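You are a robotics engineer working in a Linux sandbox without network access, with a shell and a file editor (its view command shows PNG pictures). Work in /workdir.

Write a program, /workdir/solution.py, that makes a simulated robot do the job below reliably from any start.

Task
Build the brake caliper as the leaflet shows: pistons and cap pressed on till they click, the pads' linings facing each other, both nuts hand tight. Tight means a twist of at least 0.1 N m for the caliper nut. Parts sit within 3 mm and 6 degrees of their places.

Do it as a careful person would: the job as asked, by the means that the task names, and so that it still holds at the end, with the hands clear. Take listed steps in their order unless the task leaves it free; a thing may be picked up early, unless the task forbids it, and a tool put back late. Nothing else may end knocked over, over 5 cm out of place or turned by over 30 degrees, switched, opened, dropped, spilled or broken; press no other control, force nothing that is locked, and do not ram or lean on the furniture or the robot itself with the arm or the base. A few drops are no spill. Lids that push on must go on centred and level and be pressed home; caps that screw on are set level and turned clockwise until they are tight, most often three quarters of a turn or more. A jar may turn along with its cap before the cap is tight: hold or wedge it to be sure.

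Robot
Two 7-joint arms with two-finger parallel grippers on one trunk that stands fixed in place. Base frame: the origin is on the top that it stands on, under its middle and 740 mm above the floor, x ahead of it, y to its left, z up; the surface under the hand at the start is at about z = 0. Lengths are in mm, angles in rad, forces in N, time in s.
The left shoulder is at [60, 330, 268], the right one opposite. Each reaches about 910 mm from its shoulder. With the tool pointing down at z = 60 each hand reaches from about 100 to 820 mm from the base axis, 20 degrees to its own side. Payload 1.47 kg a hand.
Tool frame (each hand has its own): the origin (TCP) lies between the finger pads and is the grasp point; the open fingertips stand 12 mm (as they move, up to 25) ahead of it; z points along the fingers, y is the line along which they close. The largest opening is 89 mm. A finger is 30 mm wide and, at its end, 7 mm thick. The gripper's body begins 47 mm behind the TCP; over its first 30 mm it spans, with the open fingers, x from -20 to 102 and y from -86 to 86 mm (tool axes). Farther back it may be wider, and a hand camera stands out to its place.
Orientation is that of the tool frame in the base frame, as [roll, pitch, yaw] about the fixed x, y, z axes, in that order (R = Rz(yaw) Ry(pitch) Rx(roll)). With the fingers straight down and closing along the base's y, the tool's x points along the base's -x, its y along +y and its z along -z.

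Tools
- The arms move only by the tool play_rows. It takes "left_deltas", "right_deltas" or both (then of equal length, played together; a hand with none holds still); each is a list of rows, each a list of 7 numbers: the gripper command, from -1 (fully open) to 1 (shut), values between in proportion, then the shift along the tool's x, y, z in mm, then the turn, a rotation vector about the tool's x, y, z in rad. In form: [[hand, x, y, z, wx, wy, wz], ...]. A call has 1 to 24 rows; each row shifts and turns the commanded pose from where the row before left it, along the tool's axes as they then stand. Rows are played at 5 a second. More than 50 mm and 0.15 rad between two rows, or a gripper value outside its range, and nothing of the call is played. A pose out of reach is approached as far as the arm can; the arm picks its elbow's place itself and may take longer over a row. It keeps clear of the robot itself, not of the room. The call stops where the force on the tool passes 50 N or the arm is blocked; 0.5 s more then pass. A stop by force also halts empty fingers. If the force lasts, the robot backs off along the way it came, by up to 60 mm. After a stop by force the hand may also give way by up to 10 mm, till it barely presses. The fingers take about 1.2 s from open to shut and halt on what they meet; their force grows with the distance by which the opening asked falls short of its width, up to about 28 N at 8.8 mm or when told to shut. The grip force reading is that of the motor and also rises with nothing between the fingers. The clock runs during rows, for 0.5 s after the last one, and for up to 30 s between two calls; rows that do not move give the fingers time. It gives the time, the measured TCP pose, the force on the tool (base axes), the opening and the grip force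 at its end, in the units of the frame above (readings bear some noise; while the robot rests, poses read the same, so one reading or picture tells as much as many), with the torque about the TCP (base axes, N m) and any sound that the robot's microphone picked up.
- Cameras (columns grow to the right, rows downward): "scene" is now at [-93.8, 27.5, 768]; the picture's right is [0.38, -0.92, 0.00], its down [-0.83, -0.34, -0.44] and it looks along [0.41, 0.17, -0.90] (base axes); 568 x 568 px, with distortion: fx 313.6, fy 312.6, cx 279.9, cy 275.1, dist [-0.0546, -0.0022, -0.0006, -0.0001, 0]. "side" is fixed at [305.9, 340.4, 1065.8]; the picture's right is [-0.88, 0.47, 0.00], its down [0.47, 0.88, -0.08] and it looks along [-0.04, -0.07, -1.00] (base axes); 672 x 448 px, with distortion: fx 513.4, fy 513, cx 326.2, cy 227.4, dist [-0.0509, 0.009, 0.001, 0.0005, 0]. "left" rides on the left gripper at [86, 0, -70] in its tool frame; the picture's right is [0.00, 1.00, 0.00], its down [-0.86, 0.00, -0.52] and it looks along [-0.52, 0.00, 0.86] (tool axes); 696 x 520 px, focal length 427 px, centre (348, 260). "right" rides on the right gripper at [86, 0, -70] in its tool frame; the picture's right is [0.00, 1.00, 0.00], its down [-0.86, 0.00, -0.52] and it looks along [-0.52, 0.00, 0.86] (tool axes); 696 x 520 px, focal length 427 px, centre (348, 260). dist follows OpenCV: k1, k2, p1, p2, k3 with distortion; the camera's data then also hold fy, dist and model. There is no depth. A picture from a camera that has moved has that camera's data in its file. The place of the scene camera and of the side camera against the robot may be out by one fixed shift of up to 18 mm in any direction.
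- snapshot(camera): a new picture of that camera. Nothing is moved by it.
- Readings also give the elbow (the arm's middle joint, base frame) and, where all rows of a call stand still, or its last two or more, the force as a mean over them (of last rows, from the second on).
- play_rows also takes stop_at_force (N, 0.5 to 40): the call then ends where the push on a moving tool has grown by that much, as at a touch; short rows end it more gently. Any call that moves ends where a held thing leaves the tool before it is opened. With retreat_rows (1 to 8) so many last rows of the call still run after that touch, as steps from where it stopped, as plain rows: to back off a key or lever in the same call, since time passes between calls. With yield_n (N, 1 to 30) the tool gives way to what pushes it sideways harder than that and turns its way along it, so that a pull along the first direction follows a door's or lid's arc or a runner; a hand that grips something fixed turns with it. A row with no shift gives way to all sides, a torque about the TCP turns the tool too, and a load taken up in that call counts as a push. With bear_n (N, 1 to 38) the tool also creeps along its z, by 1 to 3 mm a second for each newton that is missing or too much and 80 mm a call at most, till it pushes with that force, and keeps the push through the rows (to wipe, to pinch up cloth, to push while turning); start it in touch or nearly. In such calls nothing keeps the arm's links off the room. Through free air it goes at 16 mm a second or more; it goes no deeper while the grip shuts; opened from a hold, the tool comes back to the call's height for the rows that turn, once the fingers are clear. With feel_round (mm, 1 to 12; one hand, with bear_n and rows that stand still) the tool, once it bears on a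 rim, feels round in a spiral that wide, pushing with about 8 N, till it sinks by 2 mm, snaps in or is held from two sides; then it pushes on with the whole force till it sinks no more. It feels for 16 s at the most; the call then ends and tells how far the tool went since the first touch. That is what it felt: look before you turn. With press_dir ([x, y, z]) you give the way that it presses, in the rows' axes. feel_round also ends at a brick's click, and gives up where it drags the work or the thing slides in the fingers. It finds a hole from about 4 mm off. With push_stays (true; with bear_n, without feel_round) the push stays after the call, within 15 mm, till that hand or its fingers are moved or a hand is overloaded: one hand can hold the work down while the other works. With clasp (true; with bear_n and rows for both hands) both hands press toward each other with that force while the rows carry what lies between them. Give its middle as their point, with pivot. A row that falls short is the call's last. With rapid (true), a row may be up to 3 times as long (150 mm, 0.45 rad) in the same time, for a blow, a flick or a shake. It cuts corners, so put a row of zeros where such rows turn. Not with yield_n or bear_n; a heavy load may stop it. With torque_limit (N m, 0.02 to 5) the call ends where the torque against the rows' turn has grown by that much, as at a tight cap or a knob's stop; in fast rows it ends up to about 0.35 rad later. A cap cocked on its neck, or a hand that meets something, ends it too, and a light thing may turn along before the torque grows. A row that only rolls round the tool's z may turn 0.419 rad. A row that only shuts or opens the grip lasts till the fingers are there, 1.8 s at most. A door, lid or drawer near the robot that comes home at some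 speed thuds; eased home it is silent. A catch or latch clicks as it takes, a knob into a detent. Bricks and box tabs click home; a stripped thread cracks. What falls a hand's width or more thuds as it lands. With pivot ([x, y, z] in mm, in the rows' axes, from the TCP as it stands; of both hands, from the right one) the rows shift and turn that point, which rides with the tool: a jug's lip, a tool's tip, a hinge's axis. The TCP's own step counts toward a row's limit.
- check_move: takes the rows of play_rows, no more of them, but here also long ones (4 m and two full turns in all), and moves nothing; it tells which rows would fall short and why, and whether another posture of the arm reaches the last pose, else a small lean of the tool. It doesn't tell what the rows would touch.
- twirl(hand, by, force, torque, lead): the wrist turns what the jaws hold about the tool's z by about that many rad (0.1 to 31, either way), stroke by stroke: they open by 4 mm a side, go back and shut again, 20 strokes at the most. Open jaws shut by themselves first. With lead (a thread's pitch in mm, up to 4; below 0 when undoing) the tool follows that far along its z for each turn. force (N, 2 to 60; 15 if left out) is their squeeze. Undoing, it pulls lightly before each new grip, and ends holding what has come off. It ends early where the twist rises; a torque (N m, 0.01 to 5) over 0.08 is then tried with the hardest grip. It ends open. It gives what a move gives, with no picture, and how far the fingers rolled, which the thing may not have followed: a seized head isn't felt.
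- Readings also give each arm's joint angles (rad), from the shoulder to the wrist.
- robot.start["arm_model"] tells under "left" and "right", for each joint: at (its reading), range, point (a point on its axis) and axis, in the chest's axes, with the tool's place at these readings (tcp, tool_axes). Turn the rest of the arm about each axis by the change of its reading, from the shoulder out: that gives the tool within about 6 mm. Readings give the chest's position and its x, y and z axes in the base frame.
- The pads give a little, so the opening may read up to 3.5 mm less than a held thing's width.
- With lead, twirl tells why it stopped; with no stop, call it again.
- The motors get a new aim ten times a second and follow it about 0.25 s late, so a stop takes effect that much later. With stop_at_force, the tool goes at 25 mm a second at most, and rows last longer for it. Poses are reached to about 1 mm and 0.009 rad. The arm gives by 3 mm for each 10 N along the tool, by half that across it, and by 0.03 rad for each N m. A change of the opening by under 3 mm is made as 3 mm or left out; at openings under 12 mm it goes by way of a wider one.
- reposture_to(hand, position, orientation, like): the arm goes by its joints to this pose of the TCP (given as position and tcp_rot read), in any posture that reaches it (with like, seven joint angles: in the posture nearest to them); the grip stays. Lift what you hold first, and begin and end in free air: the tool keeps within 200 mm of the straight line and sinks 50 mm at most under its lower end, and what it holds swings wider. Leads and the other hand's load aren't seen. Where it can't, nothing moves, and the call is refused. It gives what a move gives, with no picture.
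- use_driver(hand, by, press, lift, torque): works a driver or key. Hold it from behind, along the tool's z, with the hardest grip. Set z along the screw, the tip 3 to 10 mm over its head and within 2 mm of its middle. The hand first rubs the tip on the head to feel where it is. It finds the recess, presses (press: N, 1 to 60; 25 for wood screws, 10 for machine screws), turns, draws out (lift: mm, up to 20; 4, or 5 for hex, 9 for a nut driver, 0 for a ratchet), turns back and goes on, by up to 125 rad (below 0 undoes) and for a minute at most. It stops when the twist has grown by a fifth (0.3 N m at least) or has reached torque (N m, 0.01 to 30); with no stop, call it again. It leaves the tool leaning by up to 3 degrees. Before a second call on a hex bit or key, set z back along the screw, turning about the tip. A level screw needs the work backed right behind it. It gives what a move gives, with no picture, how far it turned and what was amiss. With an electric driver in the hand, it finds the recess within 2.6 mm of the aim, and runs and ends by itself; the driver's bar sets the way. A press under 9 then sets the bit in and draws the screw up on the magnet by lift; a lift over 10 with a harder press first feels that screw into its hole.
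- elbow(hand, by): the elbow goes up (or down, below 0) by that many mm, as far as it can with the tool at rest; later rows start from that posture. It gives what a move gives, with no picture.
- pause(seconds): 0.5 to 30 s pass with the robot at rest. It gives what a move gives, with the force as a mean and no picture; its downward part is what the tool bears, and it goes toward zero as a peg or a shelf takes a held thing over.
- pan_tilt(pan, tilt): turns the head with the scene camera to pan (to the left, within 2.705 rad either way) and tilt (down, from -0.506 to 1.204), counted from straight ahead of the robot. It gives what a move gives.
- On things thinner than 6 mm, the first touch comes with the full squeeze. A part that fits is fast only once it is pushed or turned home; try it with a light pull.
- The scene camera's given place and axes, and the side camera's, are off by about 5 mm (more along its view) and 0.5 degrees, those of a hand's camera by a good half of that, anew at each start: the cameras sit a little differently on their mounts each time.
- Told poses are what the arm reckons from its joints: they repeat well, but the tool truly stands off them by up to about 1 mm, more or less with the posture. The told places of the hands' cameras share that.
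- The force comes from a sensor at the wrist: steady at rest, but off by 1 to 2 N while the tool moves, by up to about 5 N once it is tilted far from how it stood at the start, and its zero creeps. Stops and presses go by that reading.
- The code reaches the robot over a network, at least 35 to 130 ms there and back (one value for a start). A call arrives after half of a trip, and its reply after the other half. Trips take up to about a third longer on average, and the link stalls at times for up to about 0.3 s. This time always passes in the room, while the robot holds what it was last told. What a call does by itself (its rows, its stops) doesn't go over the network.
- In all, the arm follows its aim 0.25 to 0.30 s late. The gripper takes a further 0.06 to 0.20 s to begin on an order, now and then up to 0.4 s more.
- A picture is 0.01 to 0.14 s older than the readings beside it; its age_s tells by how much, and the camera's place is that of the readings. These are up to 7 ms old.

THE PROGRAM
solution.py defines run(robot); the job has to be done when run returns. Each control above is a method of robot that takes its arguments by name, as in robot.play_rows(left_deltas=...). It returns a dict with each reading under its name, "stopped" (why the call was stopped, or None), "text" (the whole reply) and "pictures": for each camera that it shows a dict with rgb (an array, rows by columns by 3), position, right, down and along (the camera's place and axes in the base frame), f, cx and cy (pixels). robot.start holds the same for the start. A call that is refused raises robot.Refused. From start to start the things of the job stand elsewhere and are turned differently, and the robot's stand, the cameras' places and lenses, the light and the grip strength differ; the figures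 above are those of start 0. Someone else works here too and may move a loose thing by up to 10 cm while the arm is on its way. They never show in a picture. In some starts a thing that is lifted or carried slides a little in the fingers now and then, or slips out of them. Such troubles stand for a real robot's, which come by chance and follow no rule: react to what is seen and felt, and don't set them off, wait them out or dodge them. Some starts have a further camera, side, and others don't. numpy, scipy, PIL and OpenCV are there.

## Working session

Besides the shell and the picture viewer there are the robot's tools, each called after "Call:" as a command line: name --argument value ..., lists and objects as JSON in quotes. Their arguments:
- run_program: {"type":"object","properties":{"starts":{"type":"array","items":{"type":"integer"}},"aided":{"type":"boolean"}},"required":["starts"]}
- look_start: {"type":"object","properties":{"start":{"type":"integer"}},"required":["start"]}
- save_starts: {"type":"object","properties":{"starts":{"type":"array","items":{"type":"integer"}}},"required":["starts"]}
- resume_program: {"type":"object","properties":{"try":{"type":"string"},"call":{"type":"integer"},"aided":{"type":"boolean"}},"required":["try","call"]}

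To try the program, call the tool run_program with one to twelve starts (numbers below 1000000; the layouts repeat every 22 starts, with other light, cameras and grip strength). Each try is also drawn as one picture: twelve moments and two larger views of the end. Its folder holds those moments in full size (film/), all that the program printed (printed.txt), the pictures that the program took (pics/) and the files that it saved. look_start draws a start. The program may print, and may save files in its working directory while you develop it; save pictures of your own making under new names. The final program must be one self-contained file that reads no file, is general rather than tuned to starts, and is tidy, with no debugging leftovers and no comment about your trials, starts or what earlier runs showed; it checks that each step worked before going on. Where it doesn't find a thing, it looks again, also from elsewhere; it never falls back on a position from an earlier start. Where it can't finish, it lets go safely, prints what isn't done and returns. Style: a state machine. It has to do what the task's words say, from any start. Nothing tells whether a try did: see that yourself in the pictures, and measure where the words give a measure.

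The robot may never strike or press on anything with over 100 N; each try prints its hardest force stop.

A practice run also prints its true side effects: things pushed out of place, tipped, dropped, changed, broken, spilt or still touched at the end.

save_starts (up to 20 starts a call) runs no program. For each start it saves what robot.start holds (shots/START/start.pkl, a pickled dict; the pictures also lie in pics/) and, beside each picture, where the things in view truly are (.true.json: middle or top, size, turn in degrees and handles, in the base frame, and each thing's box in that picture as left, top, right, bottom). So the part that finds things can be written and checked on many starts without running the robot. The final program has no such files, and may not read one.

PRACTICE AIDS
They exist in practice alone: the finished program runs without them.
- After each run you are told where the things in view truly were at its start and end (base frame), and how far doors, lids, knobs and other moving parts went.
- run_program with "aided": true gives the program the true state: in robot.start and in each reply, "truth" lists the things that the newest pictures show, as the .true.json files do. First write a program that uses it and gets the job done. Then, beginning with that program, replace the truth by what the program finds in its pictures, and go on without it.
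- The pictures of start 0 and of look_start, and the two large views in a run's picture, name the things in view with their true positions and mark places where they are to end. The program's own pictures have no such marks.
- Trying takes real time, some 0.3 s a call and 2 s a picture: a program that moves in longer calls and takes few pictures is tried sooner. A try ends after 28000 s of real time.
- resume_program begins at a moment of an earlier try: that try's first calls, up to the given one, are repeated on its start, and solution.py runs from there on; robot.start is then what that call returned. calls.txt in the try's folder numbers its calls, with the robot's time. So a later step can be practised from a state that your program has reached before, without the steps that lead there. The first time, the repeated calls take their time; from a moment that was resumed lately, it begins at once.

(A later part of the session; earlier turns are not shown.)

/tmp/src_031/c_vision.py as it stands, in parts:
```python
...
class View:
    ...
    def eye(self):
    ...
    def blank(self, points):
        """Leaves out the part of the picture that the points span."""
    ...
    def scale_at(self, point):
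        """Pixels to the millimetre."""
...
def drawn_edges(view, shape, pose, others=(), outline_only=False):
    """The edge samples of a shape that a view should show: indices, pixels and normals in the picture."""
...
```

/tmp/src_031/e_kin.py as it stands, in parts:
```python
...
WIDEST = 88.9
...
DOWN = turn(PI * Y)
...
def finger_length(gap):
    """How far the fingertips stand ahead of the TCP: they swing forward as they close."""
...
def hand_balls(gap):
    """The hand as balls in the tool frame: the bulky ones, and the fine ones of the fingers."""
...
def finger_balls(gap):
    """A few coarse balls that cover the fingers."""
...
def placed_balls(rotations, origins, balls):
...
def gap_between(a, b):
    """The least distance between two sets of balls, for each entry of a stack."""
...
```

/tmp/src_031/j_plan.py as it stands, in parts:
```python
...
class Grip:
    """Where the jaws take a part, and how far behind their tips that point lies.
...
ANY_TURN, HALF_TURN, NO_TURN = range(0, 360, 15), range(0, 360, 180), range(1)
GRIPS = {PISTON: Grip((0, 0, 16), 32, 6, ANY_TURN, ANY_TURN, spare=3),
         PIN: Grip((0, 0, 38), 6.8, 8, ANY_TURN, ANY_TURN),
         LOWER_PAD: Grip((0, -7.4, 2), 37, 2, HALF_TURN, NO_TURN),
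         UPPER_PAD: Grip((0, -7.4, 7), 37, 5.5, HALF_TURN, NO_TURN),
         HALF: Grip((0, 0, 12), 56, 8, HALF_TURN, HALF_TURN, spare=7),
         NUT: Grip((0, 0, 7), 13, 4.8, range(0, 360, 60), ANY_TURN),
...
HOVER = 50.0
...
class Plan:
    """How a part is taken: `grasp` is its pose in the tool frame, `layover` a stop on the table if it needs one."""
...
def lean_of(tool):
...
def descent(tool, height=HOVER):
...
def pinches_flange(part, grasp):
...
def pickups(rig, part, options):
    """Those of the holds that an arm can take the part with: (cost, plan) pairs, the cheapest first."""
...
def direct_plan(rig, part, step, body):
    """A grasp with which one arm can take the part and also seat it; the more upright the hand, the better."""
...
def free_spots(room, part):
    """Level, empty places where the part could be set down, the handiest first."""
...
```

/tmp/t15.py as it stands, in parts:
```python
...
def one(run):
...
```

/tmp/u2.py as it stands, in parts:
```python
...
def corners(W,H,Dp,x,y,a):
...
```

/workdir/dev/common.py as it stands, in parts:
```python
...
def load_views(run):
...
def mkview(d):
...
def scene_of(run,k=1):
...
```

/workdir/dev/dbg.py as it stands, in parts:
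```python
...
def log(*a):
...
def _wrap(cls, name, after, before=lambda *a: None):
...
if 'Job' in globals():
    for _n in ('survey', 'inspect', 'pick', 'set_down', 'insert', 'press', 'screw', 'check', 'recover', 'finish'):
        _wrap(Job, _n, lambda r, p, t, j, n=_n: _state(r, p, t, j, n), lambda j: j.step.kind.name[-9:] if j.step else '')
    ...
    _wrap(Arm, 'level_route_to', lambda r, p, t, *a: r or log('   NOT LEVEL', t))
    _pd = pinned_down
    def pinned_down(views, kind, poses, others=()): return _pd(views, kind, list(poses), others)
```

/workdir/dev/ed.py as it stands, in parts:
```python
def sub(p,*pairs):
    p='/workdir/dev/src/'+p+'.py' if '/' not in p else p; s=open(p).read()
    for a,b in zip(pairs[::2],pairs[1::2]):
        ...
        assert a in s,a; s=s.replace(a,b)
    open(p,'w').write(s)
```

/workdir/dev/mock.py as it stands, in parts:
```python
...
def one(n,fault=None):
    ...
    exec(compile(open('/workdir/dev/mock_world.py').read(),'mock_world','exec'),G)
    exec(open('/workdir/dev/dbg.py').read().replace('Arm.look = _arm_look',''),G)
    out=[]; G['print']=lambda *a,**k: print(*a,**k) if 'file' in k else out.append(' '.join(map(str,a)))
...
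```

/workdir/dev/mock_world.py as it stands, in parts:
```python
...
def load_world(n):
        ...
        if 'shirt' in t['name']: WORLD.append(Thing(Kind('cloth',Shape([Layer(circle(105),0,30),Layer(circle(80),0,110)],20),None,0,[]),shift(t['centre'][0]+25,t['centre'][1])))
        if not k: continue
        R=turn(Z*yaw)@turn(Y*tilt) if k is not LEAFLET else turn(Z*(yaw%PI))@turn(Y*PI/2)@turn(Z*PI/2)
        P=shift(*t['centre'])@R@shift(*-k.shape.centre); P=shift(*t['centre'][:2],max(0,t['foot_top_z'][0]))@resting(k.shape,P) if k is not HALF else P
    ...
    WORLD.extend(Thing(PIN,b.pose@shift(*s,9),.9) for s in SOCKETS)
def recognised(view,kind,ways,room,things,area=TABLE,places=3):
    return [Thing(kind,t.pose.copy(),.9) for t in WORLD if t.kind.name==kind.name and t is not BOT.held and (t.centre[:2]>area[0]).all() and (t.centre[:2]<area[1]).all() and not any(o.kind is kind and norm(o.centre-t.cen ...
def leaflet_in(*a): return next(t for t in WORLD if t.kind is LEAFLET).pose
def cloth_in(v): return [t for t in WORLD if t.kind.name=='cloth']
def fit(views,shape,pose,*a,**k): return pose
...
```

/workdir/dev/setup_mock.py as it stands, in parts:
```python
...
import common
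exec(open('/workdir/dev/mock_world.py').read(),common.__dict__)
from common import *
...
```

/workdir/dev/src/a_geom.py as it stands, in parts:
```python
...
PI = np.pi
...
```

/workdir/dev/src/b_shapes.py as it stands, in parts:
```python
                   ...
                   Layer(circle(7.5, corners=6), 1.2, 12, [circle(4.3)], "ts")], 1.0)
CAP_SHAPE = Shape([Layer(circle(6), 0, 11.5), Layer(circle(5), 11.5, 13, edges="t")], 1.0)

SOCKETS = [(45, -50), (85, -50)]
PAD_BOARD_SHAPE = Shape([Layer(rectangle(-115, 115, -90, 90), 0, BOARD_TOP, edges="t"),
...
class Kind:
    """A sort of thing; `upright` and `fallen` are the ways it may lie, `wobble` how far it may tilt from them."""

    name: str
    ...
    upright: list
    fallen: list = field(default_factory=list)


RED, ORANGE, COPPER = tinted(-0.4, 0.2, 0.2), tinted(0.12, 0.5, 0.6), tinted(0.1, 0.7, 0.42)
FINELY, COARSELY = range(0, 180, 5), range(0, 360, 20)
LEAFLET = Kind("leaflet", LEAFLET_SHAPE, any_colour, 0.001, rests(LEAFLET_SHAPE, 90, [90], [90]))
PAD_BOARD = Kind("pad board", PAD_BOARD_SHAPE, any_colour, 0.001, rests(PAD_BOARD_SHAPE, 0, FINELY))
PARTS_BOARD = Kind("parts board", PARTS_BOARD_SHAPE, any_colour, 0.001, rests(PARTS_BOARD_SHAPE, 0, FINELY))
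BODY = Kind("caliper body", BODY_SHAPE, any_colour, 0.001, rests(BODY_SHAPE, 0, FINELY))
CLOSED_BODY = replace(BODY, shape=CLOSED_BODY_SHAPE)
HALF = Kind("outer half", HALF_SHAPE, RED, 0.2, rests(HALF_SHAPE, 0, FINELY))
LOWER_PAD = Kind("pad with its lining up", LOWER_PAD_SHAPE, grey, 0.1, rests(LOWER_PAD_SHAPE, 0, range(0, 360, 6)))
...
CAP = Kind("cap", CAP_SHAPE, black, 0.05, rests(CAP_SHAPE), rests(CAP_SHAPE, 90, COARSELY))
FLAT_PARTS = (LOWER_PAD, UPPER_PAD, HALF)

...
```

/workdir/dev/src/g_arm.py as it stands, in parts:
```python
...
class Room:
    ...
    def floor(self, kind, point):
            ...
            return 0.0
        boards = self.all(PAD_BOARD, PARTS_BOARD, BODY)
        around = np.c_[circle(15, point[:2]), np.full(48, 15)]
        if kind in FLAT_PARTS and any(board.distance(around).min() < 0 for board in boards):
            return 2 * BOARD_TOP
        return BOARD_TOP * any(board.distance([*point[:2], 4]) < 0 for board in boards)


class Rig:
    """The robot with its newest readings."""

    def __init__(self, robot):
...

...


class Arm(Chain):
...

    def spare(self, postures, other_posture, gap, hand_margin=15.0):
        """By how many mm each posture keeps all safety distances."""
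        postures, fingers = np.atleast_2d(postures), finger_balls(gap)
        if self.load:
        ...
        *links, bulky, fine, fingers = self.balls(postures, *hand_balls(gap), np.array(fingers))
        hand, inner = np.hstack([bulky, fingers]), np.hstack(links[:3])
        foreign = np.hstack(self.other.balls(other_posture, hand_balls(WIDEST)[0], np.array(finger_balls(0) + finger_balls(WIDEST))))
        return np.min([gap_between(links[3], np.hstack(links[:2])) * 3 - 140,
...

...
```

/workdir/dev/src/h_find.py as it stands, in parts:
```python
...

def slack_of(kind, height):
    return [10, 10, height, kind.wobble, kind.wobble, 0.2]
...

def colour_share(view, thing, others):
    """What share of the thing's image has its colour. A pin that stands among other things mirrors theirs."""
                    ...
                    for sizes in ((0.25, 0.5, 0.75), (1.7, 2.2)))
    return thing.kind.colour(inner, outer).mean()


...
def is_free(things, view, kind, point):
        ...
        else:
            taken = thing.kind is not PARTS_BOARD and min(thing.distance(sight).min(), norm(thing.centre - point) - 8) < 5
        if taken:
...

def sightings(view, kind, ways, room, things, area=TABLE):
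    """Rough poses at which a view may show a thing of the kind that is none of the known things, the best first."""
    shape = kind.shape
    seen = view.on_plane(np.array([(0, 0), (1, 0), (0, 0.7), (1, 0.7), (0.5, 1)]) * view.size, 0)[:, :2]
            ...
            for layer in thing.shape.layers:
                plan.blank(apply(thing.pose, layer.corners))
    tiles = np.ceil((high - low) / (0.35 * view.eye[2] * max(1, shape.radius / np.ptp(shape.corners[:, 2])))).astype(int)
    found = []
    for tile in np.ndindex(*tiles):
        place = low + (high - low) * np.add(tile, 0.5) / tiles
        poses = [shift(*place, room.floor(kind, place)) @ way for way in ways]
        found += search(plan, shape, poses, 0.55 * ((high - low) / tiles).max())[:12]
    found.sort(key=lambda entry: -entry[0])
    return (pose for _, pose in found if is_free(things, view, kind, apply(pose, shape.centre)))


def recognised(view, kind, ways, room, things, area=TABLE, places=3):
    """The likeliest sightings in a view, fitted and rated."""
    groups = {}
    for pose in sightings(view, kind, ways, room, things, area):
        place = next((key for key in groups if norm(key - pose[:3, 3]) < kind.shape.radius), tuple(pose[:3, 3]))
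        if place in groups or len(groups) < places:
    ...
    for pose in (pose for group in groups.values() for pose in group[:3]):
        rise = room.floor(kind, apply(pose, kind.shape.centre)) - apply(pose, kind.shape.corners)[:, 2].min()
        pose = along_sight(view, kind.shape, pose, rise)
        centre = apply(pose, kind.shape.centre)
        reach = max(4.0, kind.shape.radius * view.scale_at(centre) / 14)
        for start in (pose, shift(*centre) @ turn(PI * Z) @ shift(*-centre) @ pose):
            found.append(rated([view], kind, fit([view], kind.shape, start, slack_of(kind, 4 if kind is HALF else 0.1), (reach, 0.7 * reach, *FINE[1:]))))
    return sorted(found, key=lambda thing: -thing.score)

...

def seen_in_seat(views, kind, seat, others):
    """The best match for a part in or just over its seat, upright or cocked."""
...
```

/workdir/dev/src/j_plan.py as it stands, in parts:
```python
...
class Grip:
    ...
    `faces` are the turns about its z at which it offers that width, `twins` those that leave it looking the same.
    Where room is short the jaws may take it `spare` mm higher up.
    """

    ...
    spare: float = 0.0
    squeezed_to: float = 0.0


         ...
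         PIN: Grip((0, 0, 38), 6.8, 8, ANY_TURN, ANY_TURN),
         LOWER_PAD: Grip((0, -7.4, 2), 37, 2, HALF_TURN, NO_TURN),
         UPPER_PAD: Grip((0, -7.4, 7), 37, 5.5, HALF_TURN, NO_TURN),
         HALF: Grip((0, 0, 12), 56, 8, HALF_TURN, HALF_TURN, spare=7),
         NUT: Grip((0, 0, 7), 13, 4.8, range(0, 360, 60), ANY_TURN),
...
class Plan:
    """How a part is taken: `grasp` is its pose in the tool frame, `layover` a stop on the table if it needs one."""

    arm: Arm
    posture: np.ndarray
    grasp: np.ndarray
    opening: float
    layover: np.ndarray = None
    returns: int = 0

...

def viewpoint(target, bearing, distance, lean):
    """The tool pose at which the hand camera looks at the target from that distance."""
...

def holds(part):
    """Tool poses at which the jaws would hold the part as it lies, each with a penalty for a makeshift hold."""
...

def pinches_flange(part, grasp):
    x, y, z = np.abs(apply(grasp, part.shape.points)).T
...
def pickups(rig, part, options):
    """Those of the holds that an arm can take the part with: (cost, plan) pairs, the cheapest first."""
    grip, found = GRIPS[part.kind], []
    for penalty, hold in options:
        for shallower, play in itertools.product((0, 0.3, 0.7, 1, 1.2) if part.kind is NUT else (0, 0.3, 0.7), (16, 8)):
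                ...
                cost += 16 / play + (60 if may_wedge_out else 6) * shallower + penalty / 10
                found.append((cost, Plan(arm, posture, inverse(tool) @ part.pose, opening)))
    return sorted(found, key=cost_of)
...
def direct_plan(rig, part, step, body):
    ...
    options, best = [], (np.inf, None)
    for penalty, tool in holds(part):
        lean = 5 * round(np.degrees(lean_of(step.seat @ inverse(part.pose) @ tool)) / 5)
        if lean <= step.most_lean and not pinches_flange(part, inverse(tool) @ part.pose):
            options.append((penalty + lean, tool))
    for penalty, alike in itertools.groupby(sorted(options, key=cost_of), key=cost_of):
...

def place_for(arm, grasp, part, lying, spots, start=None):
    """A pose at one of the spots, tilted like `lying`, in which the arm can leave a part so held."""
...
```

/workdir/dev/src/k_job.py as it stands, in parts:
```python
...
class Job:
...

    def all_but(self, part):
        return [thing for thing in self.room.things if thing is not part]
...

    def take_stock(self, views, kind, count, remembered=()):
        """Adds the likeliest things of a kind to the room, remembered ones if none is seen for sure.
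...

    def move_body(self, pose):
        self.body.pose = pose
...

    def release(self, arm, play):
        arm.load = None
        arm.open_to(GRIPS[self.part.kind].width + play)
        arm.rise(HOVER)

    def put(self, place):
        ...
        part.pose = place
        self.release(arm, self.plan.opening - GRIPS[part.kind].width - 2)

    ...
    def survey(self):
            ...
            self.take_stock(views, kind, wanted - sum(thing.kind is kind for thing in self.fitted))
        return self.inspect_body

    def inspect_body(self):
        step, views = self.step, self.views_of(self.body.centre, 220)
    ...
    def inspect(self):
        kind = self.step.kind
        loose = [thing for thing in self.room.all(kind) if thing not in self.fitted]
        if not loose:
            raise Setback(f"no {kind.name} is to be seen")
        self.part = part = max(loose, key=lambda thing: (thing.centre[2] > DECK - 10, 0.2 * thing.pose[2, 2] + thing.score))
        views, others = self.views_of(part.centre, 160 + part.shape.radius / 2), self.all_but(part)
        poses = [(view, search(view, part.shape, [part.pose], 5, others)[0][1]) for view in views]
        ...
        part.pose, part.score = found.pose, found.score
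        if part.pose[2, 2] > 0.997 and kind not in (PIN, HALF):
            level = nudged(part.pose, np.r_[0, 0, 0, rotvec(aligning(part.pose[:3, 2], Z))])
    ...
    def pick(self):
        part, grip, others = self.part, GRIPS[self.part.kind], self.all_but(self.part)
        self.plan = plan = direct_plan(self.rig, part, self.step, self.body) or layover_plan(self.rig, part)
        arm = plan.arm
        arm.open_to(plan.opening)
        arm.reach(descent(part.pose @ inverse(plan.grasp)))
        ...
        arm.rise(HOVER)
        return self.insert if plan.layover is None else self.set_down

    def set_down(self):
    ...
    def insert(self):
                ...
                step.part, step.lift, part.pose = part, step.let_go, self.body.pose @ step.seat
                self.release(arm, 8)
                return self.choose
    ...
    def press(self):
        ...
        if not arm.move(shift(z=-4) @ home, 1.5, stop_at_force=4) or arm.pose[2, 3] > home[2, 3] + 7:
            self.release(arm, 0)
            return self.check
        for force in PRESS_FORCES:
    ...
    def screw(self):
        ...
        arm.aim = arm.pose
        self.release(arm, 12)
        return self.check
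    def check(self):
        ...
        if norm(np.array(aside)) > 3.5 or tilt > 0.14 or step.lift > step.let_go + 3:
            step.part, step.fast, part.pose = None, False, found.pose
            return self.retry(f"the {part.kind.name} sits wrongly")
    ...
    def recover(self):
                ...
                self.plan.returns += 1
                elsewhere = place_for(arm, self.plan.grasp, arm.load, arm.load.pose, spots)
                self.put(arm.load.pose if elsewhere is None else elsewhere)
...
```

```bash
cd /workdir/dev; python3 - <<'EOF'
from ed import sub
sub('b_shapes',
'''CAP_SHAPE = Shape([Layer(circle(6), 0, 11.5), Layer(circle(5), 11.5, 13, edges="t")], 1.0)
''','''CAP_SHAPE = Shape([Layer(circle(6), 0, 11.5), Layer(circle(5), 11.5, 13, edges="t")], 1.0)
CAP_MOUTH = Shape([Layer(circle(3.7), 0, 0.1, edges="b")], 1.0)
''',
'''    """A sort of thing; `upright` and `fallen` are the ways it may lie, `wobble` how far it may tilt from them."""
''','''    """A sort of thing. It mostly lies in the ways `upright` and `fallen`, after a drop also in the `tumbled` ones.

    `wobble` tells how far it may tilt from them.
    """
''',
'''    fallen: list = field(default_factory=list)
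''','''    fallen: list = field(default_factory=list)
    tumbled: list = field(default_factory=list)


def tumbles(shape, *tilts):
    """Ways for a flat shape to lie upside down or to lean on something."""
    headings = range(0, 360, 10)
    return rests(shape, 180, headings) + [way for tilt in tilts for way in rests(shape, tilt, headings, (0, 90, 180, 270))]
''',
('HALF = Kind(','FLAT_PARTS ='),
'''HALF = Kind("outer half", HALF_SHAPE, RED, 0.2, rests(HALF_SHAPE, 0, FINELY), [], tumbles(HALF_SHAPE, 35, 90, 155))
LOWER_PAD, UPPER_PAD = (Kind(f"pad with its lining {side}", shape, colour, 0.1, rests(shape, 0, range(0, 360, 6)), [],
                             tumbles(shape, 30, 65, 115, 150))
                        for side, shape, colour in (("up", LOWER_PAD_SHAPE, grey), ("down", UPPER_PAD_SHAPE, COPPER)))
PISTON = Kind("piston", PISTON_SHAPE, any_colour, 0.05, rests(PISTON_SHAPE), rests(PISTON_SHAPE, 90, range(0, 360, 10)),
              rests(PISTON_SHAPE, 180) + [way for tilt in (25, 65, 115, 155) for way in rests(PISTON_SHAPE, tilt, COARSELY)])
PIN = Kind("pin", PIN_SHAPE, brass, 0.05, rests(PIN_SHAPE), rests(PIN_SHAPE, 90, FINELY), rests(PIN_SHAPE, 70, range(0, 360, 5)))
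NUT = Kind("nut", NUT_SHAPE, standing_out, 0.15, rests(NUT_SHAPE, 0, range(0, 60, 15)),
           rests(NUT_SHAPE, 37, COARSELY, (0, 30)) + rests(NUT_SHAPE, 98, COARSELY, (0, 30)), rests(NUT_SHAPE, 180, range(0, 60, 15)))
CAP = Kind("cap", CAP_SHAPE, black, 0.05, rests(CAP_SHAPE), rests(CAP_SHAPE, 90, COARSELY), rests(CAP_SHAPE, 180))
''')
sub('h_find',
'''def colour_share(view, thing, others):''','''def spun(shape, pose, axis):
    """The pose after half a turn about an axis through the shape's centre."""
    centre = apply(pose, shape.centre)
    return shift(*centre) @ turn(PI * axis) @ shift(*-centre) @ pose


def colour_share(view, thing, others):''',
'''    return thing.kind.colour(inner, outer).mean()
''','''    from_below = {LOWER_PAD: UPPER_PAD, UPPER_PAD: LOWER_PAD} if (view.eye - thing.centre) @ thing.pose[:3, 2] < 0 else {}
    return from_below.get(thing.kind, thing.kind).colour(inner, outer).mean()
''',
'min(thing.distance(sight).min(), norm(thing.centre - point) - 8) < 5','min(thing.distance(sight).min(), norm(thing.centre - point) - 10) < 3',
'''def sightings(view, kind, ways, room, things, area=TABLE):
    """Rough poses at which a view may show a thing of the kind that is none of the known things, the best first."""
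''','''def sightings(view, kind, ways, room, things, area, level):
    """Rough poses at which a view may show a thing of the kind that is none of the known things, the best first.

    With a `level` it is looked for at that height at least, and also on top of the known things.
    """
''',
'''                plan.blank(apply(thing.pose, layer.corners))
    tiles = np.ceil((high - low) / (0.35 * view.eye[2] * max(1, shape.radius / np.ptp(shape.corners[:, 2])))).astype(int)
''','''                corners = apply(thing.pose, layer.corners)
                if not level or thing.kind is kind or corners[:, 2].max() > level + 20:
                    plan.blank(corners)
    height = max(apply(way, shape.corners)[:, 2].max() for way in [*ways, *kind.upright])
    tiles = np.ceil((high - low) / (0.35 * view.eye[2] * max(1, shape.radius / height))).astype(int)
''',
'shift(*place, room.floor(kind, place)) @ way','shift(*place, max(level, room.floor(kind, place))) @ way',
'area=TABLE, places=3):','area=TABLE, places=3, level=0):',
'sightings(view, kind, ways, room, things, area):\n        place','sightings(view, kind, ways, room, things, area, level):\n        place',
'rise = room.floor(kind, apply(pose, kind.shape.centre)) - apply','rise = max(level, room.floor(kind, apply(pose, kind.shape.centre))) - apply',
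('        centre = apply(pose, kind.shape.centre)\n        reach','    return sorted(found, key=lambda thing'),
'''        reach = max(4.0, kind.shape.radius * view.scale_at(apply(pose, kind.shape.centre)) / 14)
        for start in (pose, spun(kind.shape, pose, Z)):
            fitted = fit([view], kind.shape, start, slack_of(kind, 4 if kind is HALF else 0.1), (reach, 0.7 * reach, *FINE[1:]))
            found.append(rated([view], kind, fitted))
''',
'''def seen_in_seat(''','''def right_way_up(views, thing, others):
    """A standing piston or cap looks alike either way up, but for its mouth."""
    mouth, side = {PISTON: (PISTON_MOUTH, 1), CAP: (CAP_MOUTH, -1)}.get(thing.kind, (None, 0))
    upward = side * thing.pose[2, 2]
    if abs(upward) < 0.8:
        return thing
    over = spun(thing.shape, thing.pose, thing.pose[:3, 0])
    gapes = np.mean([likeness(view, mouth, thing.pose if upward > 0 else over, others)[0] for view in views]) > DOUBTFUL
    if gapes == (upward > 0):
        return thing
    return replace(thing, pose=fit(views, thing.shape, over, slack_of(thing.kind, 3), FINE, others))


def seen_in_seat(''')
sub('g_arm',
('''        boards = self.all(PAD_BOARD, PARTS_BOARD, BODY)''','''

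class Rig'''),
'''        boards = self.all(PAD_BOARD, PARTS_BOARD, BODY)
        around = np.c_[circle(15, point[:2]), np.full(48, 15)]
        if kind in FLAT_PARTS and any(board.distance(around).min() < 0 for board in boards):
            return 2 * BOARD_TOP
        return max((board.shape.layers[0].z1 for board in boards if board.distance([*point[:2], 4]) < 0), default=0.0)
''',
'''    def spare(self, postures''','''    def grasp_balls(self, *gaps):
        """Coarse balls in the tool frame for the fingers at these openings and for what they hold."""
        load = [(*point, 3) for point in apply(self.grasp, self.load.shape.points[::15])] if self.load else []
        return np.array([ball for gap in gaps for ball in finger_balls(gap)] + load)

    def spare(self, postures''',
('        postures, fingers = np.atleast_2d','        hand, inner ='),
'''        postures = np.atleast_2d(postures)
        *links, bulky, fine, fingers = self.balls(postures, *hand_balls(gap), self.grasp_balls(gap))
''','np.array(finger_balls(0) + finger_balls(WIDEST))','self.other.grasp_balls(0, WIDEST)')
sub('j_plan',
'''    Where room is short the jaws may take it `spare` mm higher up.
''','''    Where room is short the jaws may take it `spare` mm higher up, or `sideways` mm off their middle.
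    With a `roll` about its x they come at it from its side.
''',
'''    squeezed_to: float = 0.0
''','''    sideways: float = 11.0
    squeezed_to: float = 0.0
    roll: float = 0.0
''',
'37, 2, HALF_TURN, NO_TURN)','37, 2, HALF_TURN, NO_TURN, sideways=0)','37, 5.5, HALF_TURN, NO_TURN)','37, 5.5, HALF_TURN, NO_TURN, sideways=0)','HALF_TURN, spare=7)','HALF_TURN, spare=7, sideways=0)',
'''LEANS =''','''# These grips serve to move a part that lies awkwardly, not to seat it.
PAD_MAKESHIFTS = [Grip((0, -7.4, 4.4), 37, 3.6, HALF_TURN, NO_TURN), Grip((0, -7.4, 4.4), 76, 3.6, range(90, 360, 180), NO_TURN)]
MAKESHIFTS = {LOWER_PAD: PAD_MAKESHIFTS, UPPER_PAD: PAD_MAKESHIFTS,
              PIN: [replace(GRIPS[PIN], point=(0, 0, z)) for z in (7, 22.5)],
              HALF: [*(replace(GRIPS[HALF], point=(23 * side, 0, 11)) for side in SIDES),
                     *(Grip((26 * side, 0, 12), 24.5, 3, HALF_TURN, NO_TURN, sideways=0, roll=PI / 2) for side in SIDES)]}
MEETING_POINT = (310, 0, 230)
LEANS =''',
'''    """How a part is taken: `grasp` is its pose in the tool frame, `layover` a stop on the table if it needs one."""
''','''    """How a part is taken: `grasp` is its pose in the tool frame.

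    If it cannot go straight to its seat, `layover` is where it is set down, or where the other hand takes it by `relay`.
    """
''',
'''    grasp: np.ndarray
    opening: float
    layover: np.ndarray = None
''','''    grip: Grip
    grasp: np.ndarray
    opening: float
    layover: np.ndarray = None
    relay: "Plan" = None
''',
'''def viewpoint(target''','''def thrust(tool):
    return [tool @ shift(z=-2 * HOVER), tool]


def viewpoint(target''',
('def holds(part):','def pinches_flange'),
'''def holds(part, grip):
    """Tool poses at which the jaws would hold the part as it lies: (penalty, pose, grip) triples."""
    pose = part.pose @ shift(*grip.point) @ turn(X * grip.roll)
    axis, flat = pose[:3, 2], part.kind in FLAT_PARTS
    across, stances = unit(np.cross(axis, Z)), []
    if abs(axis[2]) > 0.6 or flat:
        stances += [(-axis * np.copysign(1, axis[2]), pose[:3, :3] @ turn(Z * angle)[:3, 1], raised)
                    for angle in np.radians(grip.faces) for raised in {0, grip.spare}]
    if abs(axis[2]) < 0.95 and not flat:
        stances += [(-Z, across * side, 0) for side in SIDES]
    if abs(axis[2]) < 0.3 and part.kind in (NUT, CAP):
        stances += [(-Z, np.cross(across, Z) * side, raised) for side in SIDES for raised in (0, 7)]
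    skews, offsets = ((0, 20, -20), (11, 7.5, -7.5, -11)) if part.kind is NUT else ((0,), (grip.sideways, -grip.sideways))
    for (down, closing, raised), lean, skew in itertools.product(stances, LEANS, skews):
        jaws = frame(np.c_[np.cross(closing, down), closing, down], pose[:3, 3] - raised * down)
        jaws = jaws @ turn(Z * np.radians(skew)) @ turn(Y * lean)
        low_corner = np.clip(-40 * jaws[2, 0], -grip.sideways, grip.sideways)
        for offset in {low_corner, *offsets}:
            penalty = raised + 15 * (offset != low_corner) + 2 * abs(skew)
            yield penalty, jaws @ shift(-offset, 0, grip.inset - finger_length(grip.width)), grip


def all_holds(part):
    return [hold for grip in (GRIPS[part.kind], *MAKESHIFTS.get(part.kind, ())) for hold in holds(part, grip)]


def fouls(part, tool, gap):
    """Whether the open hand would land on the part on its way down."""
    balls = placed_balls(tool[None, :3, :3], tool[:3, 3] + np.outer((0, 8, 18, 30), Z), np.vstack(hand_balls(gap)))
    return (part.distance(balls[..., :3]) - balls[..., 3]).min() < -1.5


''',
('    grip, found = GRIPS[part.kind], []\n    for penalty, hold in options','        else:\n            continue'),
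'''    found = []
    for penalty, hold, grip in options:
        for shallower, play in itertools.product((0, 0.3, 0.7, 1, 1.2) if part.kind is NUT else (0, 0.3, 0.7), (16, 8)):
            tool, opening = shift(z=shallower * grip.inset) @ hold, min(grip.width + play, WIDEST)
            if rig.room.admits(tool, (grip.width, opening), [part]) and not fouls(part, tool, opening):
                break
''',
'Plan(arm, posture, inverse(tool)','Plan(arm, posture, grip, inverse(tool)',
'for penalty, tool in holds(part):','for penalty, tool, grip in holds(part, GRIPS[part.kind]):',
'options.append((penalty + lean, tool))','options.append((penalty + lean, tool, grip))',
('def place_for(',None),
'''def place_for(plan, part, lying, spots):
    """A pose at one of the spots, tilted like `lying`, in which the arm can leave a part that it holds by the plan."""
    arm, gaps = plan.arm, (plan.grip.width, plan.opening)
    for spot in spots:
        places = [shift(*spot) @ turn(Z * bearing) @ resting(part.shape, frame(lying[:3, :3])) for bearing in np.arange(12) * PI / 6]
        costs = [arm.posture_for(descent(tool), plan.opening, plan.posture)[1] if arm.room.admits(tool, gaps, [part]) else np.inf
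                 for tool in places @ inverse(plan.grasp)]
        if min(costs) < np.inf:
            return places[np.argmin(costs)]
    return None


def hands_clash(*plans):
    """Whether two hands would touch as they take the same part, or let it go."""
    swept = []
    for plan in plans:
        tool = inverse(plan.grasp)
        balls = np.vstack([*hand_balls(plan.grip.width), *hand_balls(plan.opening)])
        swept.append(placed_balls(tool[None, :3, :3], apply(tool, np.outer((2, -15, -30), Z)), balls).reshape(-1, 4))
    return gap_between(*swept) < 10


def handover_plan(rig, part):
    """A grasp of a flat part that lies the wrong way up, and how the other hand takes it over and lays it down aright."""
    if part.kind not in FLAT_PARTS or part.pose[2, 2] > 0.2:
        return None
    upright, spots = Thing(part.kind, np.eye(4)), free_spots(rig.room, part)
    square = [(tool, grip) for penalty, tool, grip in all_holds(upright) if penalty == 0 and lean_of(tool) < 0.01]
    for (_, plan), (tool, grip) in itertools.product(pickups(rig, part, all_holds(part)), square):
        giver, taker = plan.arm, plan.arm.other
        relay, best = Plan(taker, None, grip, inverse(tool), min(grip.width + 16, WIDEST)), np.inf
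        for roll in [] if hands_clash(plan, relay) else np.arange(8) * PI / 4:
            offer = shift(*MEETING_POINT) @ turn(X * np.sign(giver.shoulder[1]) * PI / 2) @ turn(Z * roll)
            posture, cost = taker.posture_for(thrust(offer @ plan.grasp @ tool), relay.opening)
            cost += giver.posture_for(thrust(offer)[::-1], plan.opening, plan.posture)[1]
            if cost < best:
                best, plan.layover, relay.posture = cost, offer @ plan.grasp, posture
        if best < np.inf:
            relay.layover = place_for(relay, part, upright.pose, spots)
        if relay.layover is not None:
            return replace(plan, relay=relay)
    return None


def layover_plan(rig, part):
    """A grasp and a place on the table where the part can be left more upright, or at least within better reach."""
    spots, options = free_spots(rig.room, part), []
    good_enough = max((angle_between(part.pose[:3, 2], Z) - 0.8) * (part.kind not in FLAT_PARTS), 0.01)
    for cost, plan in pickups(rig, part, all_holds(part)):
        options.append((cost + 40, plan, part.pose))
        for pitch in [aligning(plan.grasp[:3, 2], -Z), *(turn(Y * angle) for angle in np.radians(range(-75, 76, 5)))]:
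            lying = resting(part.shape, frame((DOWN @ pitch @ plan.grasp)[:3, :3]))
            left_over = angle_between(lying[:3, 2], Z)
            tool = shift(-300) @ lying @ inverse(plan.grasp)
            if left_over < good_enough and not pinches_flange(part, plan.grasp) and rig.room.admits(tool, (plan.grip.width, plan.opening), [part]):
                options.append((cost + 15 * left_over + 2 * lean_of(tool), plan, lying))
    for _, plan, lying in sorted(options, key=cost_of)[:60]:
        place = place_for(plan, part, lying, spots)
        if place is not None:
            return replace(plan, layover=place)
    raise Setback(f"no way to take the {part.kind.name}")
''')
sub('k_job',
('    def take_stock(','    def move_body'),
'''    def merit(self, thing):
        """A thing's score, less for each time that nothing could be taken from its place."""
        return thing.score - 0.15 * sum(dud.kind is thing.kind and norm(dud.centre - thing.centre) < 8 for dud in self.duds)

    def take_stock(self, views, kind, count, remembered=()):
        """Adds the likeliest things of a kind to the room, remembered ones if none is seen for sure."""
        chosen = [replace(thing, score=min(thing.score, SURE)) for thing in remembered]

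        def consider(found):
            chosen[:] = distinct(sorted([*chosen, *found], key=self.merit, reverse=True))[:count]

        if kind is PIN:
            consider(pin for board in self.room.all(PAD_BOARD) for pin in pins_in_sockets(views, board))
        for ways in (kind.upright, kind.fallen):
            if ways and count and (kind is NUT or sum(self.merit(thing) > SURE for thing in chosen) < count):
                for view in views:
                    consider(recognised(view, kind, ways, self.room, self.room.things, places=count + 1 + 2 * self.setbacks))
        self.room.things += chosen
        return chosen

    def rummage(self, views, kind):
        """Looks for a part that may have been dropped: in any way that it can lie, and on top of other things too."""
        known = [thing for thing in self.room.things if thing not in self.loose(*GRIPS) or thing.score > SURE]
        perches = [(TABLE, 1), (around(self.body), TOWER_TOP + 4)]
        perches += [(around(thing), thing.centre[2] + 4) for thing in known if thing.kind in (BODY, *FLAT_PARTS)]
        found = [thing for view, (area, level) in itertools.product(views, perches)
                 for thing in recognised(view, kind, kind.upright + kind.fallen + kind.tumbled, self.room, known, area, 3, level)]
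        self.room.things += sorted(found, key=self.merit)[-1:]

''',
'''    def all_but(self, part):''','''    def loose(self, *kinds):
        return [thing for thing in self.room.all(*kinds) if thing not in self.fitted]

    def all_but(self, part):''',
'''    def release(self, arm, play):
        arm.load = None
        arm.open_to(GRIPS[self.part.kind].width + play)
''','''    def release(self, arm, gap):
        arm.load = None
        arm.open_to(gap)
''',
'self.release(arm, self.plan.opening - GRIPS[part.kind].width - 2)','self.release(arm, self.plan.opening - 2)',
'self.release(arm, 8)','self.release(arm, self.plan.grip.width + 8)',
'''            self.release(arm, 0)
''','''            arm.rise(HOVER)
''','self.release(arm, 12)','self.release(arm, grip.width + 12)',
'''        return self.inspect_body

''','''        kind = self.step.kind
        if self.setbacks and not self.step.part and all(self.merit(thing) < SURE + 0.07 for thing in self.loose(kind)):
            self.rummage(views, kind)
        return self.inspect_body

''',
('        loose = [thing for thing in self.room.all(kind) if thing not in self.fitted]','        if part.pose[2, 2] > 0.997'),
'''        if not self.loose(kind):
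            raise Setback(f"no {kind.name} is to be seen")
        self.part = part = max(self.loose(kind), key=self.urgency)
        views, others = self.views_of(part.centre, 160 + part.shape.radius / 2), self.all_but(part)
        poses = [(view, search(view, part.shape, [part.pose], 5, others)[0][1]) for view in views]
        ways = kind.upright + kind.fallen + (kind.tumbled if self.setbacks or self.step.layovers else [])
        foot = apply(part.pose, part.shape.corners)[:, 2].min()
        for view, level in itertools.product(views, {0, foot * (foot > 11 and self.setbacks > 0)}):
            nearby = recognised(view, kind, ways, self.room, others, around(part, 25), 2, level)
            poses += [(view, thing.pose) for thing in nearby[:3]]
        found = right_way_up(views, pinned_down(views, kind, poses, others), others)
        weakest = min(rated([view], kind, found.pose, others).score for view in views)
        if min(found.score, weakest + 0.1) < SURE - 0.015 * self.setbacks:
            self.duds.append(part)
            raise Setback(f"the {kind.name} is not where it was")
        part.pose, part.score = found.pose, found.score
''',
'''    def take_stock(''','''    def urgency(self, part):
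        """A part that lies on the body is taken first, then upright ones."""
        return self.merit(part) + (part.score > SURE) * (0.2 * part.pose[2, 2] + 0.2 + 0.4 * (part.centre[2] > DECK - 10))

    def take_stock(''',
'''        part, grip, others = self.part, GRIPS[self.part.kind], self.all_but(self.part)
        self.plan = plan = direct_plan(self.rig, part, self.step, self.body) or layover_plan(self.rig, part)
        arm = plan.arm
''','''        rig, part, others = self.rig, self.part, self.all_but(self.part)
        self.plan = plan = direct_plan(rig, part, self.step, self.body) or handover_plan(rig, part) or layover_plan(rig, part)
        arm, grip = plan.arm, plan.grip
''',
'''        return self.insert if plan.layover is None else self.set_down
''','''        return self.insert if plan.layover is None else self.hand_over if plan.relay else self.set_down

    def hand_over(self):
        plan, relay, part = self.plan, self.plan.relay, self.part
        giver, taker = plan.arm, relay.arm
        taker.open_to(relay.opening)
        giver.reach(thrust(plan.layover @ inverse(plan.grasp))[::-1])
        taker.travel(relay.posture)
        giver.look()
        standoff, tool = thrust(giver.pose @ giver.grasp @ inverse(relay.grasp))
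        taker.glide(standoff)
        if not taker.move(tool, 5, stop_at_force=5):
            taker.open_to(0)
        if abs(taker.gap - relay.grip.width) > 5:
            taker.open_to(relay.opening)
            taker.glide(standoff)
            raise Setback(f"the other hand missed the {part.kind.name}")
        self.plan, part.pose = relay, relay.layover
        giver.load, taker.load, taker.grasp = None, part, relay.grasp.copy()
        giver.open_to(plan.opening)
        giver.glide(thrust(giver.aim)[0])
        return self.set_down
''',
'place_for(arm, self.plan.grasp, arm.load, arm.load.pose, spots)','place_for(self.plan, arm.load, arm.load.pose, spots)',
'step.part, step.fast, part.pose = None, False, found.pose','step.part, step.fast, part.pose, part.score = None, False, found.pose, 1.0')
sub('h_find','''def slack_of(''','''def around(thing, reach=None):
    """The area within some reach of a thing's centre; by default that which it may cover."""
    return thing.centre[:2] + np.array([[-1], [1]]) * (reach or thing.shape.radius)


def slack_of(''')
sub('g_arm','''        around = np.c_[circle(15''','''        ring = np.c_[circle(15''','board.distance(around)','board.distance(ring)')
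sub('/workdir/dev/dbg.py',"'pick', 'set_down',","'pick', 'hand_over', 'set_down',",
'''    _pd = pinned_down''','''    _wrap(Job, 'rummage', lambda r, p, t, j, *a: log('   rummage cpu', t, j.room.things[-1].centre, j.room.things[-1].pose[2, 2], j.room.things[-1].score))
    _pd = pinned_down''')
sub('/workdir/dev/mock_world.py','area=TABLE,places=3):','area=TABLE,places=3,level=0):','def cloth_in(v)','def right_way_up(v,t,o): return t\ndef cloth_in(v)')
EOF
cat /tmp/t15.py
```

```text
import sys,re; sys.path.insert(0,'/workdir/dev')
import os; os.environ['OMP_NUM_THREADS']='1'
from common import *
from multiprocessing import Pool
def one(run):
    V=load_views(run); L=open(run+'/log.txt').read().split('\n'); out=[]; txt=''
    job=Job.__new__(Job); job.room=Room(); job.steps=leaflet_steps(); job.scenery=[t for t in things_of(V[4]) if t.kind is LEAFLET]; job.duds=[]; job.body=None; job.setbacks=0
    ids=[int(x) for x in re.findall(r'v(\d+) ',L[0])]; job.overviews=lambda:[mkview(V[i]) for i in ids]
    job.survey(); old=things_of(V[ids[-1]+1])
    for t in job.room.things:
        o=min((o for o in old if o.kind is t.kind),key=lambda o:norm(o.centre-t.centre),default=None)
        if o is None or norm(o.centre-t.centre)>8: txt+=f" NEW {t.kind.name[-6:]}{t.centre.round().astype(int).tolist()}{t.score:.2f}"
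        else: out.append(('survey',t.kind.name,t.score,o.score,0))
    for o in old:
        if not any(t.kind is o.kind and norm(o.centre-t.centre)<8 for t in job.room.things): txt+=f" LOST {o.kind.name[-6:]}{o.centre.round().astype(int).tolist()}{o.score:.2f}"
    for k,l in enumerate(L):
        m=re.match(r'v(\d+) v(\d+) \d+ +pinned',l)
        if not m or '== inspect' not in L[k+1]: continue
        ds=[V[int(i)] for i in m.groups()]; c=np.array(re.findall(r'-?\d+\.\d*',L[k+1][L[k+1].index('['):L[k+1].index(']')]),float)
        job.room.things=things_of(ds[0]); name=re.search(r'inspect (.*) cpu',L[k+1]).group(1)
        part=min((t for t in job.room.things if t.kind.name.endswith(name)),key=lambda t:norm(t.centre-c))
        job.room.things=[t for t in job.room.things if t is part or t.kind is not part.kind]
        job.steps=[s for s in leaflet_steps() if s.kind is part.kind]; job.views_of=lambda *a:[mkview(d) for d in ds]
        try: job.inspect(); out.append(('inspect',part.kind.name,part.score,float(L[k+1].split()[-1]),(part.centre-c)[2]))
        except Setback as e: txt+=f" FAIL {name} {ds[0]['t']} {L[k+1].split()[-1]}"
        else:
            if norm(part.centre-c)>2.5: txt+=f" MOVED {name} {ds[0]['t']} {c.round(1)}->{part.centre.round(1)}"
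    if txt: print(run[-12:],txt,flush=True)
    return out
if __name__=='__main__':
    R=sum(Pool(2).map(one,sorted(glob.glob('/workdir/runs/029_*')+glob.glob('/workdir/runs/030_*')),1),[])
    for w in ('survey','inspect'):
      for kind in KINDS:
        A=np.array([r[2:] for r in R if r[:2]==(w,kind)])
        if len(A): print(w,kind[-10:],len(A),'new',np.percentile(A[:,0],[0,5,50]),'old',np.percentile(A[:,1],[0,5,50]),A[:,2].mean().round(2))
```

```bash
cd /workdir/dev; python3 - <<'EOF'
from ed import sub
sub('k_job','''    def all_but(self, part):''','''    @property
    def unsure(self):
        return [thing for thing in self.loose(*GRIPS) if thing.score <= SURE]

    def all_but(self, part):''',
'if thing not in self.loose(*GRIPS) or thing.score > SURE]','if thing not in self.unsure]',
'''key=self.urgency)
''','''key=self.urgency)
        self.duds.append(copy(part))
        for thing in self.unsure:
            if thing is not part and part.distance(thing.centre) < 5:
                self.room.things.remove(thing)
''','''            self.duds.append(part)
''','','''        arm.load, arm.grasp = part, plan.grasp.copy()
''','''        self.duds.pop()
        arm.load, arm.grasp = part, plan.grasp.copy()
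''')
EOF
cat > t_drop.py <<'EOF'
import sys,re,os,time; os.environ['OMP_NUM_THREADS']=os.environ['OPENBLAS_NUM_THREADS']='1'
from common import *
from multiprocessing import Pool
def newjob(run,V):
    job=Job(type('R',(FakeRobot,),{'Refused':KeyError})(int(run.split('start')[1])%22))
    for a in job.rig.arms: job.rig.reading[a.name+'_joint angles']=a.parked
    v=scene_of(run); job.scenery=[Thing(LEAFLET,leaflet_in([v],leaflet_in([v],shift(510,150)@LEAFLET.upright[0],(150,400,.42),12),(21,27,.09),3)),*cloth_in(v)]
    job.overviews=lambda:[mkview(V[i]) for i in range(4)]; job.survey(); return job
def planned(job):
    t=time.time(); p=job.part
    try: pl=direct_plan(job.rig,p,job.step,job.body) or handover_plan(job.rig,p) or layover_plan(job.rig,p)
    except Setback as e: return f'NOWAY {time.time()-t:.0f}s'
    job.plan=pl
    return f"{pl.arm.name} w{pl.grip.width} lean{np.degrees(lean_of(p.pose@inverse(pl.grasp))):.0f} "+('direct' if pl.layover is None else 'handover' if pl.relay else f'layover{tl(pl.layover)}')+f' {time.time()-t:.0f}s'
def tl(p): return round(np.degrees(angle_between(p[:3,2],Z)))
def one(run):
    V=load_views(run); out,T=pickle.load(open(run+'/drops.pkl','rb')); n0=int(re.search(r'OVERVIEWS (\d+)',open(run+'/log.txt').read())[1])
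    job=newjob(run,V); views=[mkview(V[i]) for i in range(n0,n0+4)]; job.overviews=lambda:views; job.setbacks=1; job.survey(); base=job.room.things; steps=job.steps
    for n,t in out:
        kind={'pad pin':PIN,'outer caliper half':HALF,'brake piston':PISTON,'bleed nipple cap':CAP,'caliper nut':NUT,'brake pad':UPPER_PAD if t['tilt']>90 else LOWER_PAD}[t['name']]
        job.room.things=[copy(x) if x is not job.body else x for x in base]; job.steps=[s for s in steps if s.kind is kind]; job.duds=[]
        near=lambda:min(job.loose(kind),key=lambda x:norm(x.centre-t['centre'])-30*x.score)
        s=f"{run[-3:]} {kind.name[-6:]} {t['centre']} {t['tilt']}: "; p=near()
        if norm(p.centre-t['centre'])>15 or p.score<SURE+.07:
            t0=time.time(); s+=f'({norm(p.centre-t["centre"]):.0f} {p.score:.2f}) '; job.rummage(views,kind); s+=f'rummage {time.time()-t0:.0f}s {job.room.things[-1].score:.2f} '; p=near()
        s+=f'off {norm(p.centre-t["centre"]):.0f} {p.score:.2f} '
        if norm(p.centre-t['centre'])<30:
            job.urgency=lambda x:x is p; job.views_of=lambda *a:[mkview(V[i]) for i in (n,n+1)]
            try: job.inspect(); s+=f'| insp {norm(p.centre-t["centre"]):.1f} tilt {tl(p.pose)} {p.score:.2f} | '+planned(job)
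            except Setback as e: s+='INSPECT FAILS'
        print(s,flush=True)
if __name__=='__main__': Pool(2).map(one,[r for a in sys.argv[1:] for r in sorted(glob.glob(f'/workdir/runs/{a}*'))],1)
EOF
timeout 570 python3 t_drop.py 032
```

```text
352 pin [205.0, 348.0, 13.0] 90: off 2 0.69 | insp 1.3 tilt 89 0.65 | NOWAY 8s
353 ing up [361.0, 519.0, 5.0] 0: off 1 0.89 | insp 0.9 tilt 0 0.87 | left w37 lean0 direct 0s
353 pin [134.0, 325.0, 3.0] 90: off 1 0.74 | insp 1.1 tilt 90 0.67 | NOWAY 6s
352 ing up [269.0, 454.0, 22.0] 14: off 1 0.86 | insp 0.6 tilt 14 0.76 | right w37 lean24 direct 1s
353 g down [260.0, 346.0, 17.0] 168: off 4 0.69 | insp 1.3 tilt 11 0.85 | right w37 lean11 direct 0s
352 g down [269.0, 309.0, 15.0] 168: off 11 0.77 | insp 1.2 tilt 13 0.88 | right w37 lean13 direct 0s
353 r half [333.0, 83.0, 23.0] 11: off 1 0.72 | insp 14.3 tilt 170 0.94 | right w56 lean14 handover 12s
352 r half [200.0, 81.0, 27.0] 0: off 1 0.77 | insp 14.4 tilt 180 0.91 | right w56 lean10 handover 11s
353 piston [181.0, 525.0, 22.0] 8: off 4 0.88 | insp 1.0 tilt 7 0.93 | left w32 lean3 direct 24s
353 nut [216.0, 59.0, 15.0] 0: off 0 0.83 | insp 0.8 tilt 0 0.76 | right w13 lean0 direct 5s
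352 nut [156.0, -93.0, 17.0] 96: off 2 0.81 | insp 0.9 tilt 97 0.80 | left w13 lean0 layover32 52s
352 cap [238.0, 60.0, 16.0] 79: off 4 0.85 | insp 4.9 tilt 179 0.64 | NOWAY 16s
353 nut [213.0, 114.0, 6.0] 180: off 3 0.79 | insp 0.8 tilt 178 0.75 | right w13 lean29 layover178 61s
353 cap [201.0, 15.0, 16.0] 0: off 1 0.96 | insp 1.0 tilt 0 0.93 | right w12.2 lean0 direct 8s
```

```bash
cd /workdir/dev; python3 - <<'EOF'
from ed import sub
sub('h_find','''def seen_in_seat(''','''def seen_closely(views, part, room, others, may_have_tumbled):
    """The part as two close views show it, at or near the place where it is thought to be."""
    def match(ways, poses=()):
        for view, level in itertools.product(views, {0, foot * (foot > 11 and may_have_tumbled)}):
            poses += tuple((view, thing.pose) for thing in recognised(view, kind, ways, room, others, around(part, 25), 2, level)[:3])
        return pinned_down(views, kind, poses, others)

    def evidence(thing):
        # The underside of a part may have fewer edges than its top, and so fit either.
        return (thing.score - 0.35) * sum(len(drawn_edges(view, kind.shape, thing.pose)[0]) for view in views)

    kind, foot = part.kind, apply(part.pose, part.shape.corners)[:, 2].min()
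    expected = tuple((view, search(view, kind.shape, [part.pose], 5, others)[0][1]) for view in views)
    if not may_have_tumbled:
        return right_way_up(views, match(kind.upright + kind.fallen, expected), others)
    found = [match(kind.upright + kind.fallen), match(kind.tumbled), pinned_down(views, kind, expected, others)]
    return right_way_up(views, max(filter(None, found), key=evidence), others)


def seen_in_seat(''')
sub('k_job',('        poses = [(view, search(view, part.shape, [part.pose], 5','        weakest ='),
'''        found = seen_closely(views, part, self.room, others, self.setbacks + self.step.layovers > 0)
''')
sub('j_plan','replace(GRIPS[PIN], point=(0, 0, z)) for z in (7, 22.5)','replace(GRIPS[PIN], point=(0, 0, z), inset=2.6) for z in (7, 22.5, 38)',
'''            if left_over < good_enough and not pinches_flange(part, plan.grasp) and rig.room.admits(tool, (plan.grip.width, plan.opening), [part]):''',
'''            steady = left_over > 1.3 or not pinches_flange(part, plan.grasp)
            if left_over < good_enough and steady and rig.room.admits(tool, (plan.grip.width, plan.opening), [part]):''')
EOF
(python3 t_drop.py 032 > /tmp/d1.txt 2>&1 &) ; sleep 575; cat /tmp/d1.txt
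```

```text
353 ing up [361.0, 519.0, 5.0] 0: off 1 0.89 | insp 0.9 tilt 0 0.87 | left w37 lean0 direct 0s
352 pin [205.0, 348.0, 13.0] 90: off 2 0.69 | insp 1.3 tilt 89 0.65 | left w6.8 lean10 layover34 11s
353 pin [134.0, 325.0, 3.0] 90: off 1 0.74 | insp 1.1 tilt 90 0.67 | NOWAY 10s
352 ing up [269.0, 454.0, 22.0] 14: off 1 0.86 | insp 0.6 tilt 14 0.76 | right w37 lean24 direct 1s
353 g down [260.0, 346.0, 17.0] 168: off 4 0.69 | insp 1.3 tilt 11 0.85 | right w37 lean11 direct 1s
352 g down [269.0, 309.0, 15.0] 168: off 11 0.77 | insp 1.2 tilt 13 0.88 | right w37 lean13 direct 0s
353 r half [333.0, 83.0, 23.0] 11: off 1 0.72 | insp 14.3 tilt 170 0.94 | right w56 lean14 handover 17s
352 r half [200.0, 81.0, 27.0] 0: off 1 0.77 | insp 14.4 tilt 180 0.91 | right w56 lean10 handover 12s
353 piston [181.0, 525.0, 22.0] 8: off 4 0.88 | insp 1.0 tilt 7 0.93 | left w32 lean3 direct 25s
353 nut [216.0, 59.0, 15.0] 0: off 0 0.83 | insp 0.8 tilt 0 0.76 | right w13 lean0 direct 7s
352 nut [156.0, -93.0, 17.0] 96: off 2 0.81 | insp 0.9 tilt 97 0.80 | left w13 lean0 layover32 50s
352 cap [238.0, 60.0, 16.0] 79: off 4 0.85 | insp 4.9 tilt 179 0.64 | NOWAY 17s
353 nut [213.0, 114.0, 6.0] 180: off 3 0.79 | insp 0.8 tilt 178 0.75 | right w13 lean44 layover125 66s
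353 cap [201.0, 15.0, 16.0] 0: off 1 0.96 | insp 1.0 tilt 0 0.88 | right w12.2 lean0 direct 6s
```

```bash
sleep 500; tail -n +14 /tmp/d1.txt
```

```text
353 cap [201.0, 15.0, 16.0] 0: off 1 0.96 | insp 1.0 tilt 0 0.88 | right w12.2 lean0 direct 6s
355 ing up [275.0, 290.0, 23.0] 0: off 1 0.81 | insp 1.6 tilt 0 0.78 | right w37 lean0 direct 0s
355 g down [268.0, 174.0, 23.0] 180: off 1 0.95 | insp 1.1 tilt 0 0.90 | right w37 lean0 direct 0s
355 r half [265.0, -349.0, 25.0] 7: off 1 0.67 | insp 0.5 tilt 8 0.71 | right w56 lean17 direct 1s
355 piston [184.0, 298.0, 23.0] 0: off 3 0.89 | insp 1.2 tilt 0 0.84 | right w32 lean20 direct 30s
355 nut [170.0, -98.0, 6.0] 0: off 3 0.72 | insp 1.5 tilt 0 0.68 | right w13 lean0 direct 5s
355 cap [138.0, -237.0, 16.0] 180: off 1 0.94 | insp 1.7 tilt 179 0.96 | right w12.2 lean10 layover110 20s
356 pin [176.0, 70.0, 13.0] 90: (26 1.07) rummage 151s 0.64 off 26 1.07 | insp 27.3 tilt 0 0.79 | right w6.8 lean10 direct 9s
356 ing up [265.0, 183.0, 23.0] 0: off 1 0.86 | insp 0.6 tilt 0 0.87 | right w37 lean0 direct 0s
356 r half [247.0, -398.0, 30.0] 8: off 4 0.65 | insp 0.6 tilt 8 0.74 | right w56 lean8 direct 0s
355 pin [188.0, 112.0, 10.0] 108: (82 1.14) rummage 136s 0.60 off 82 1.14 
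```

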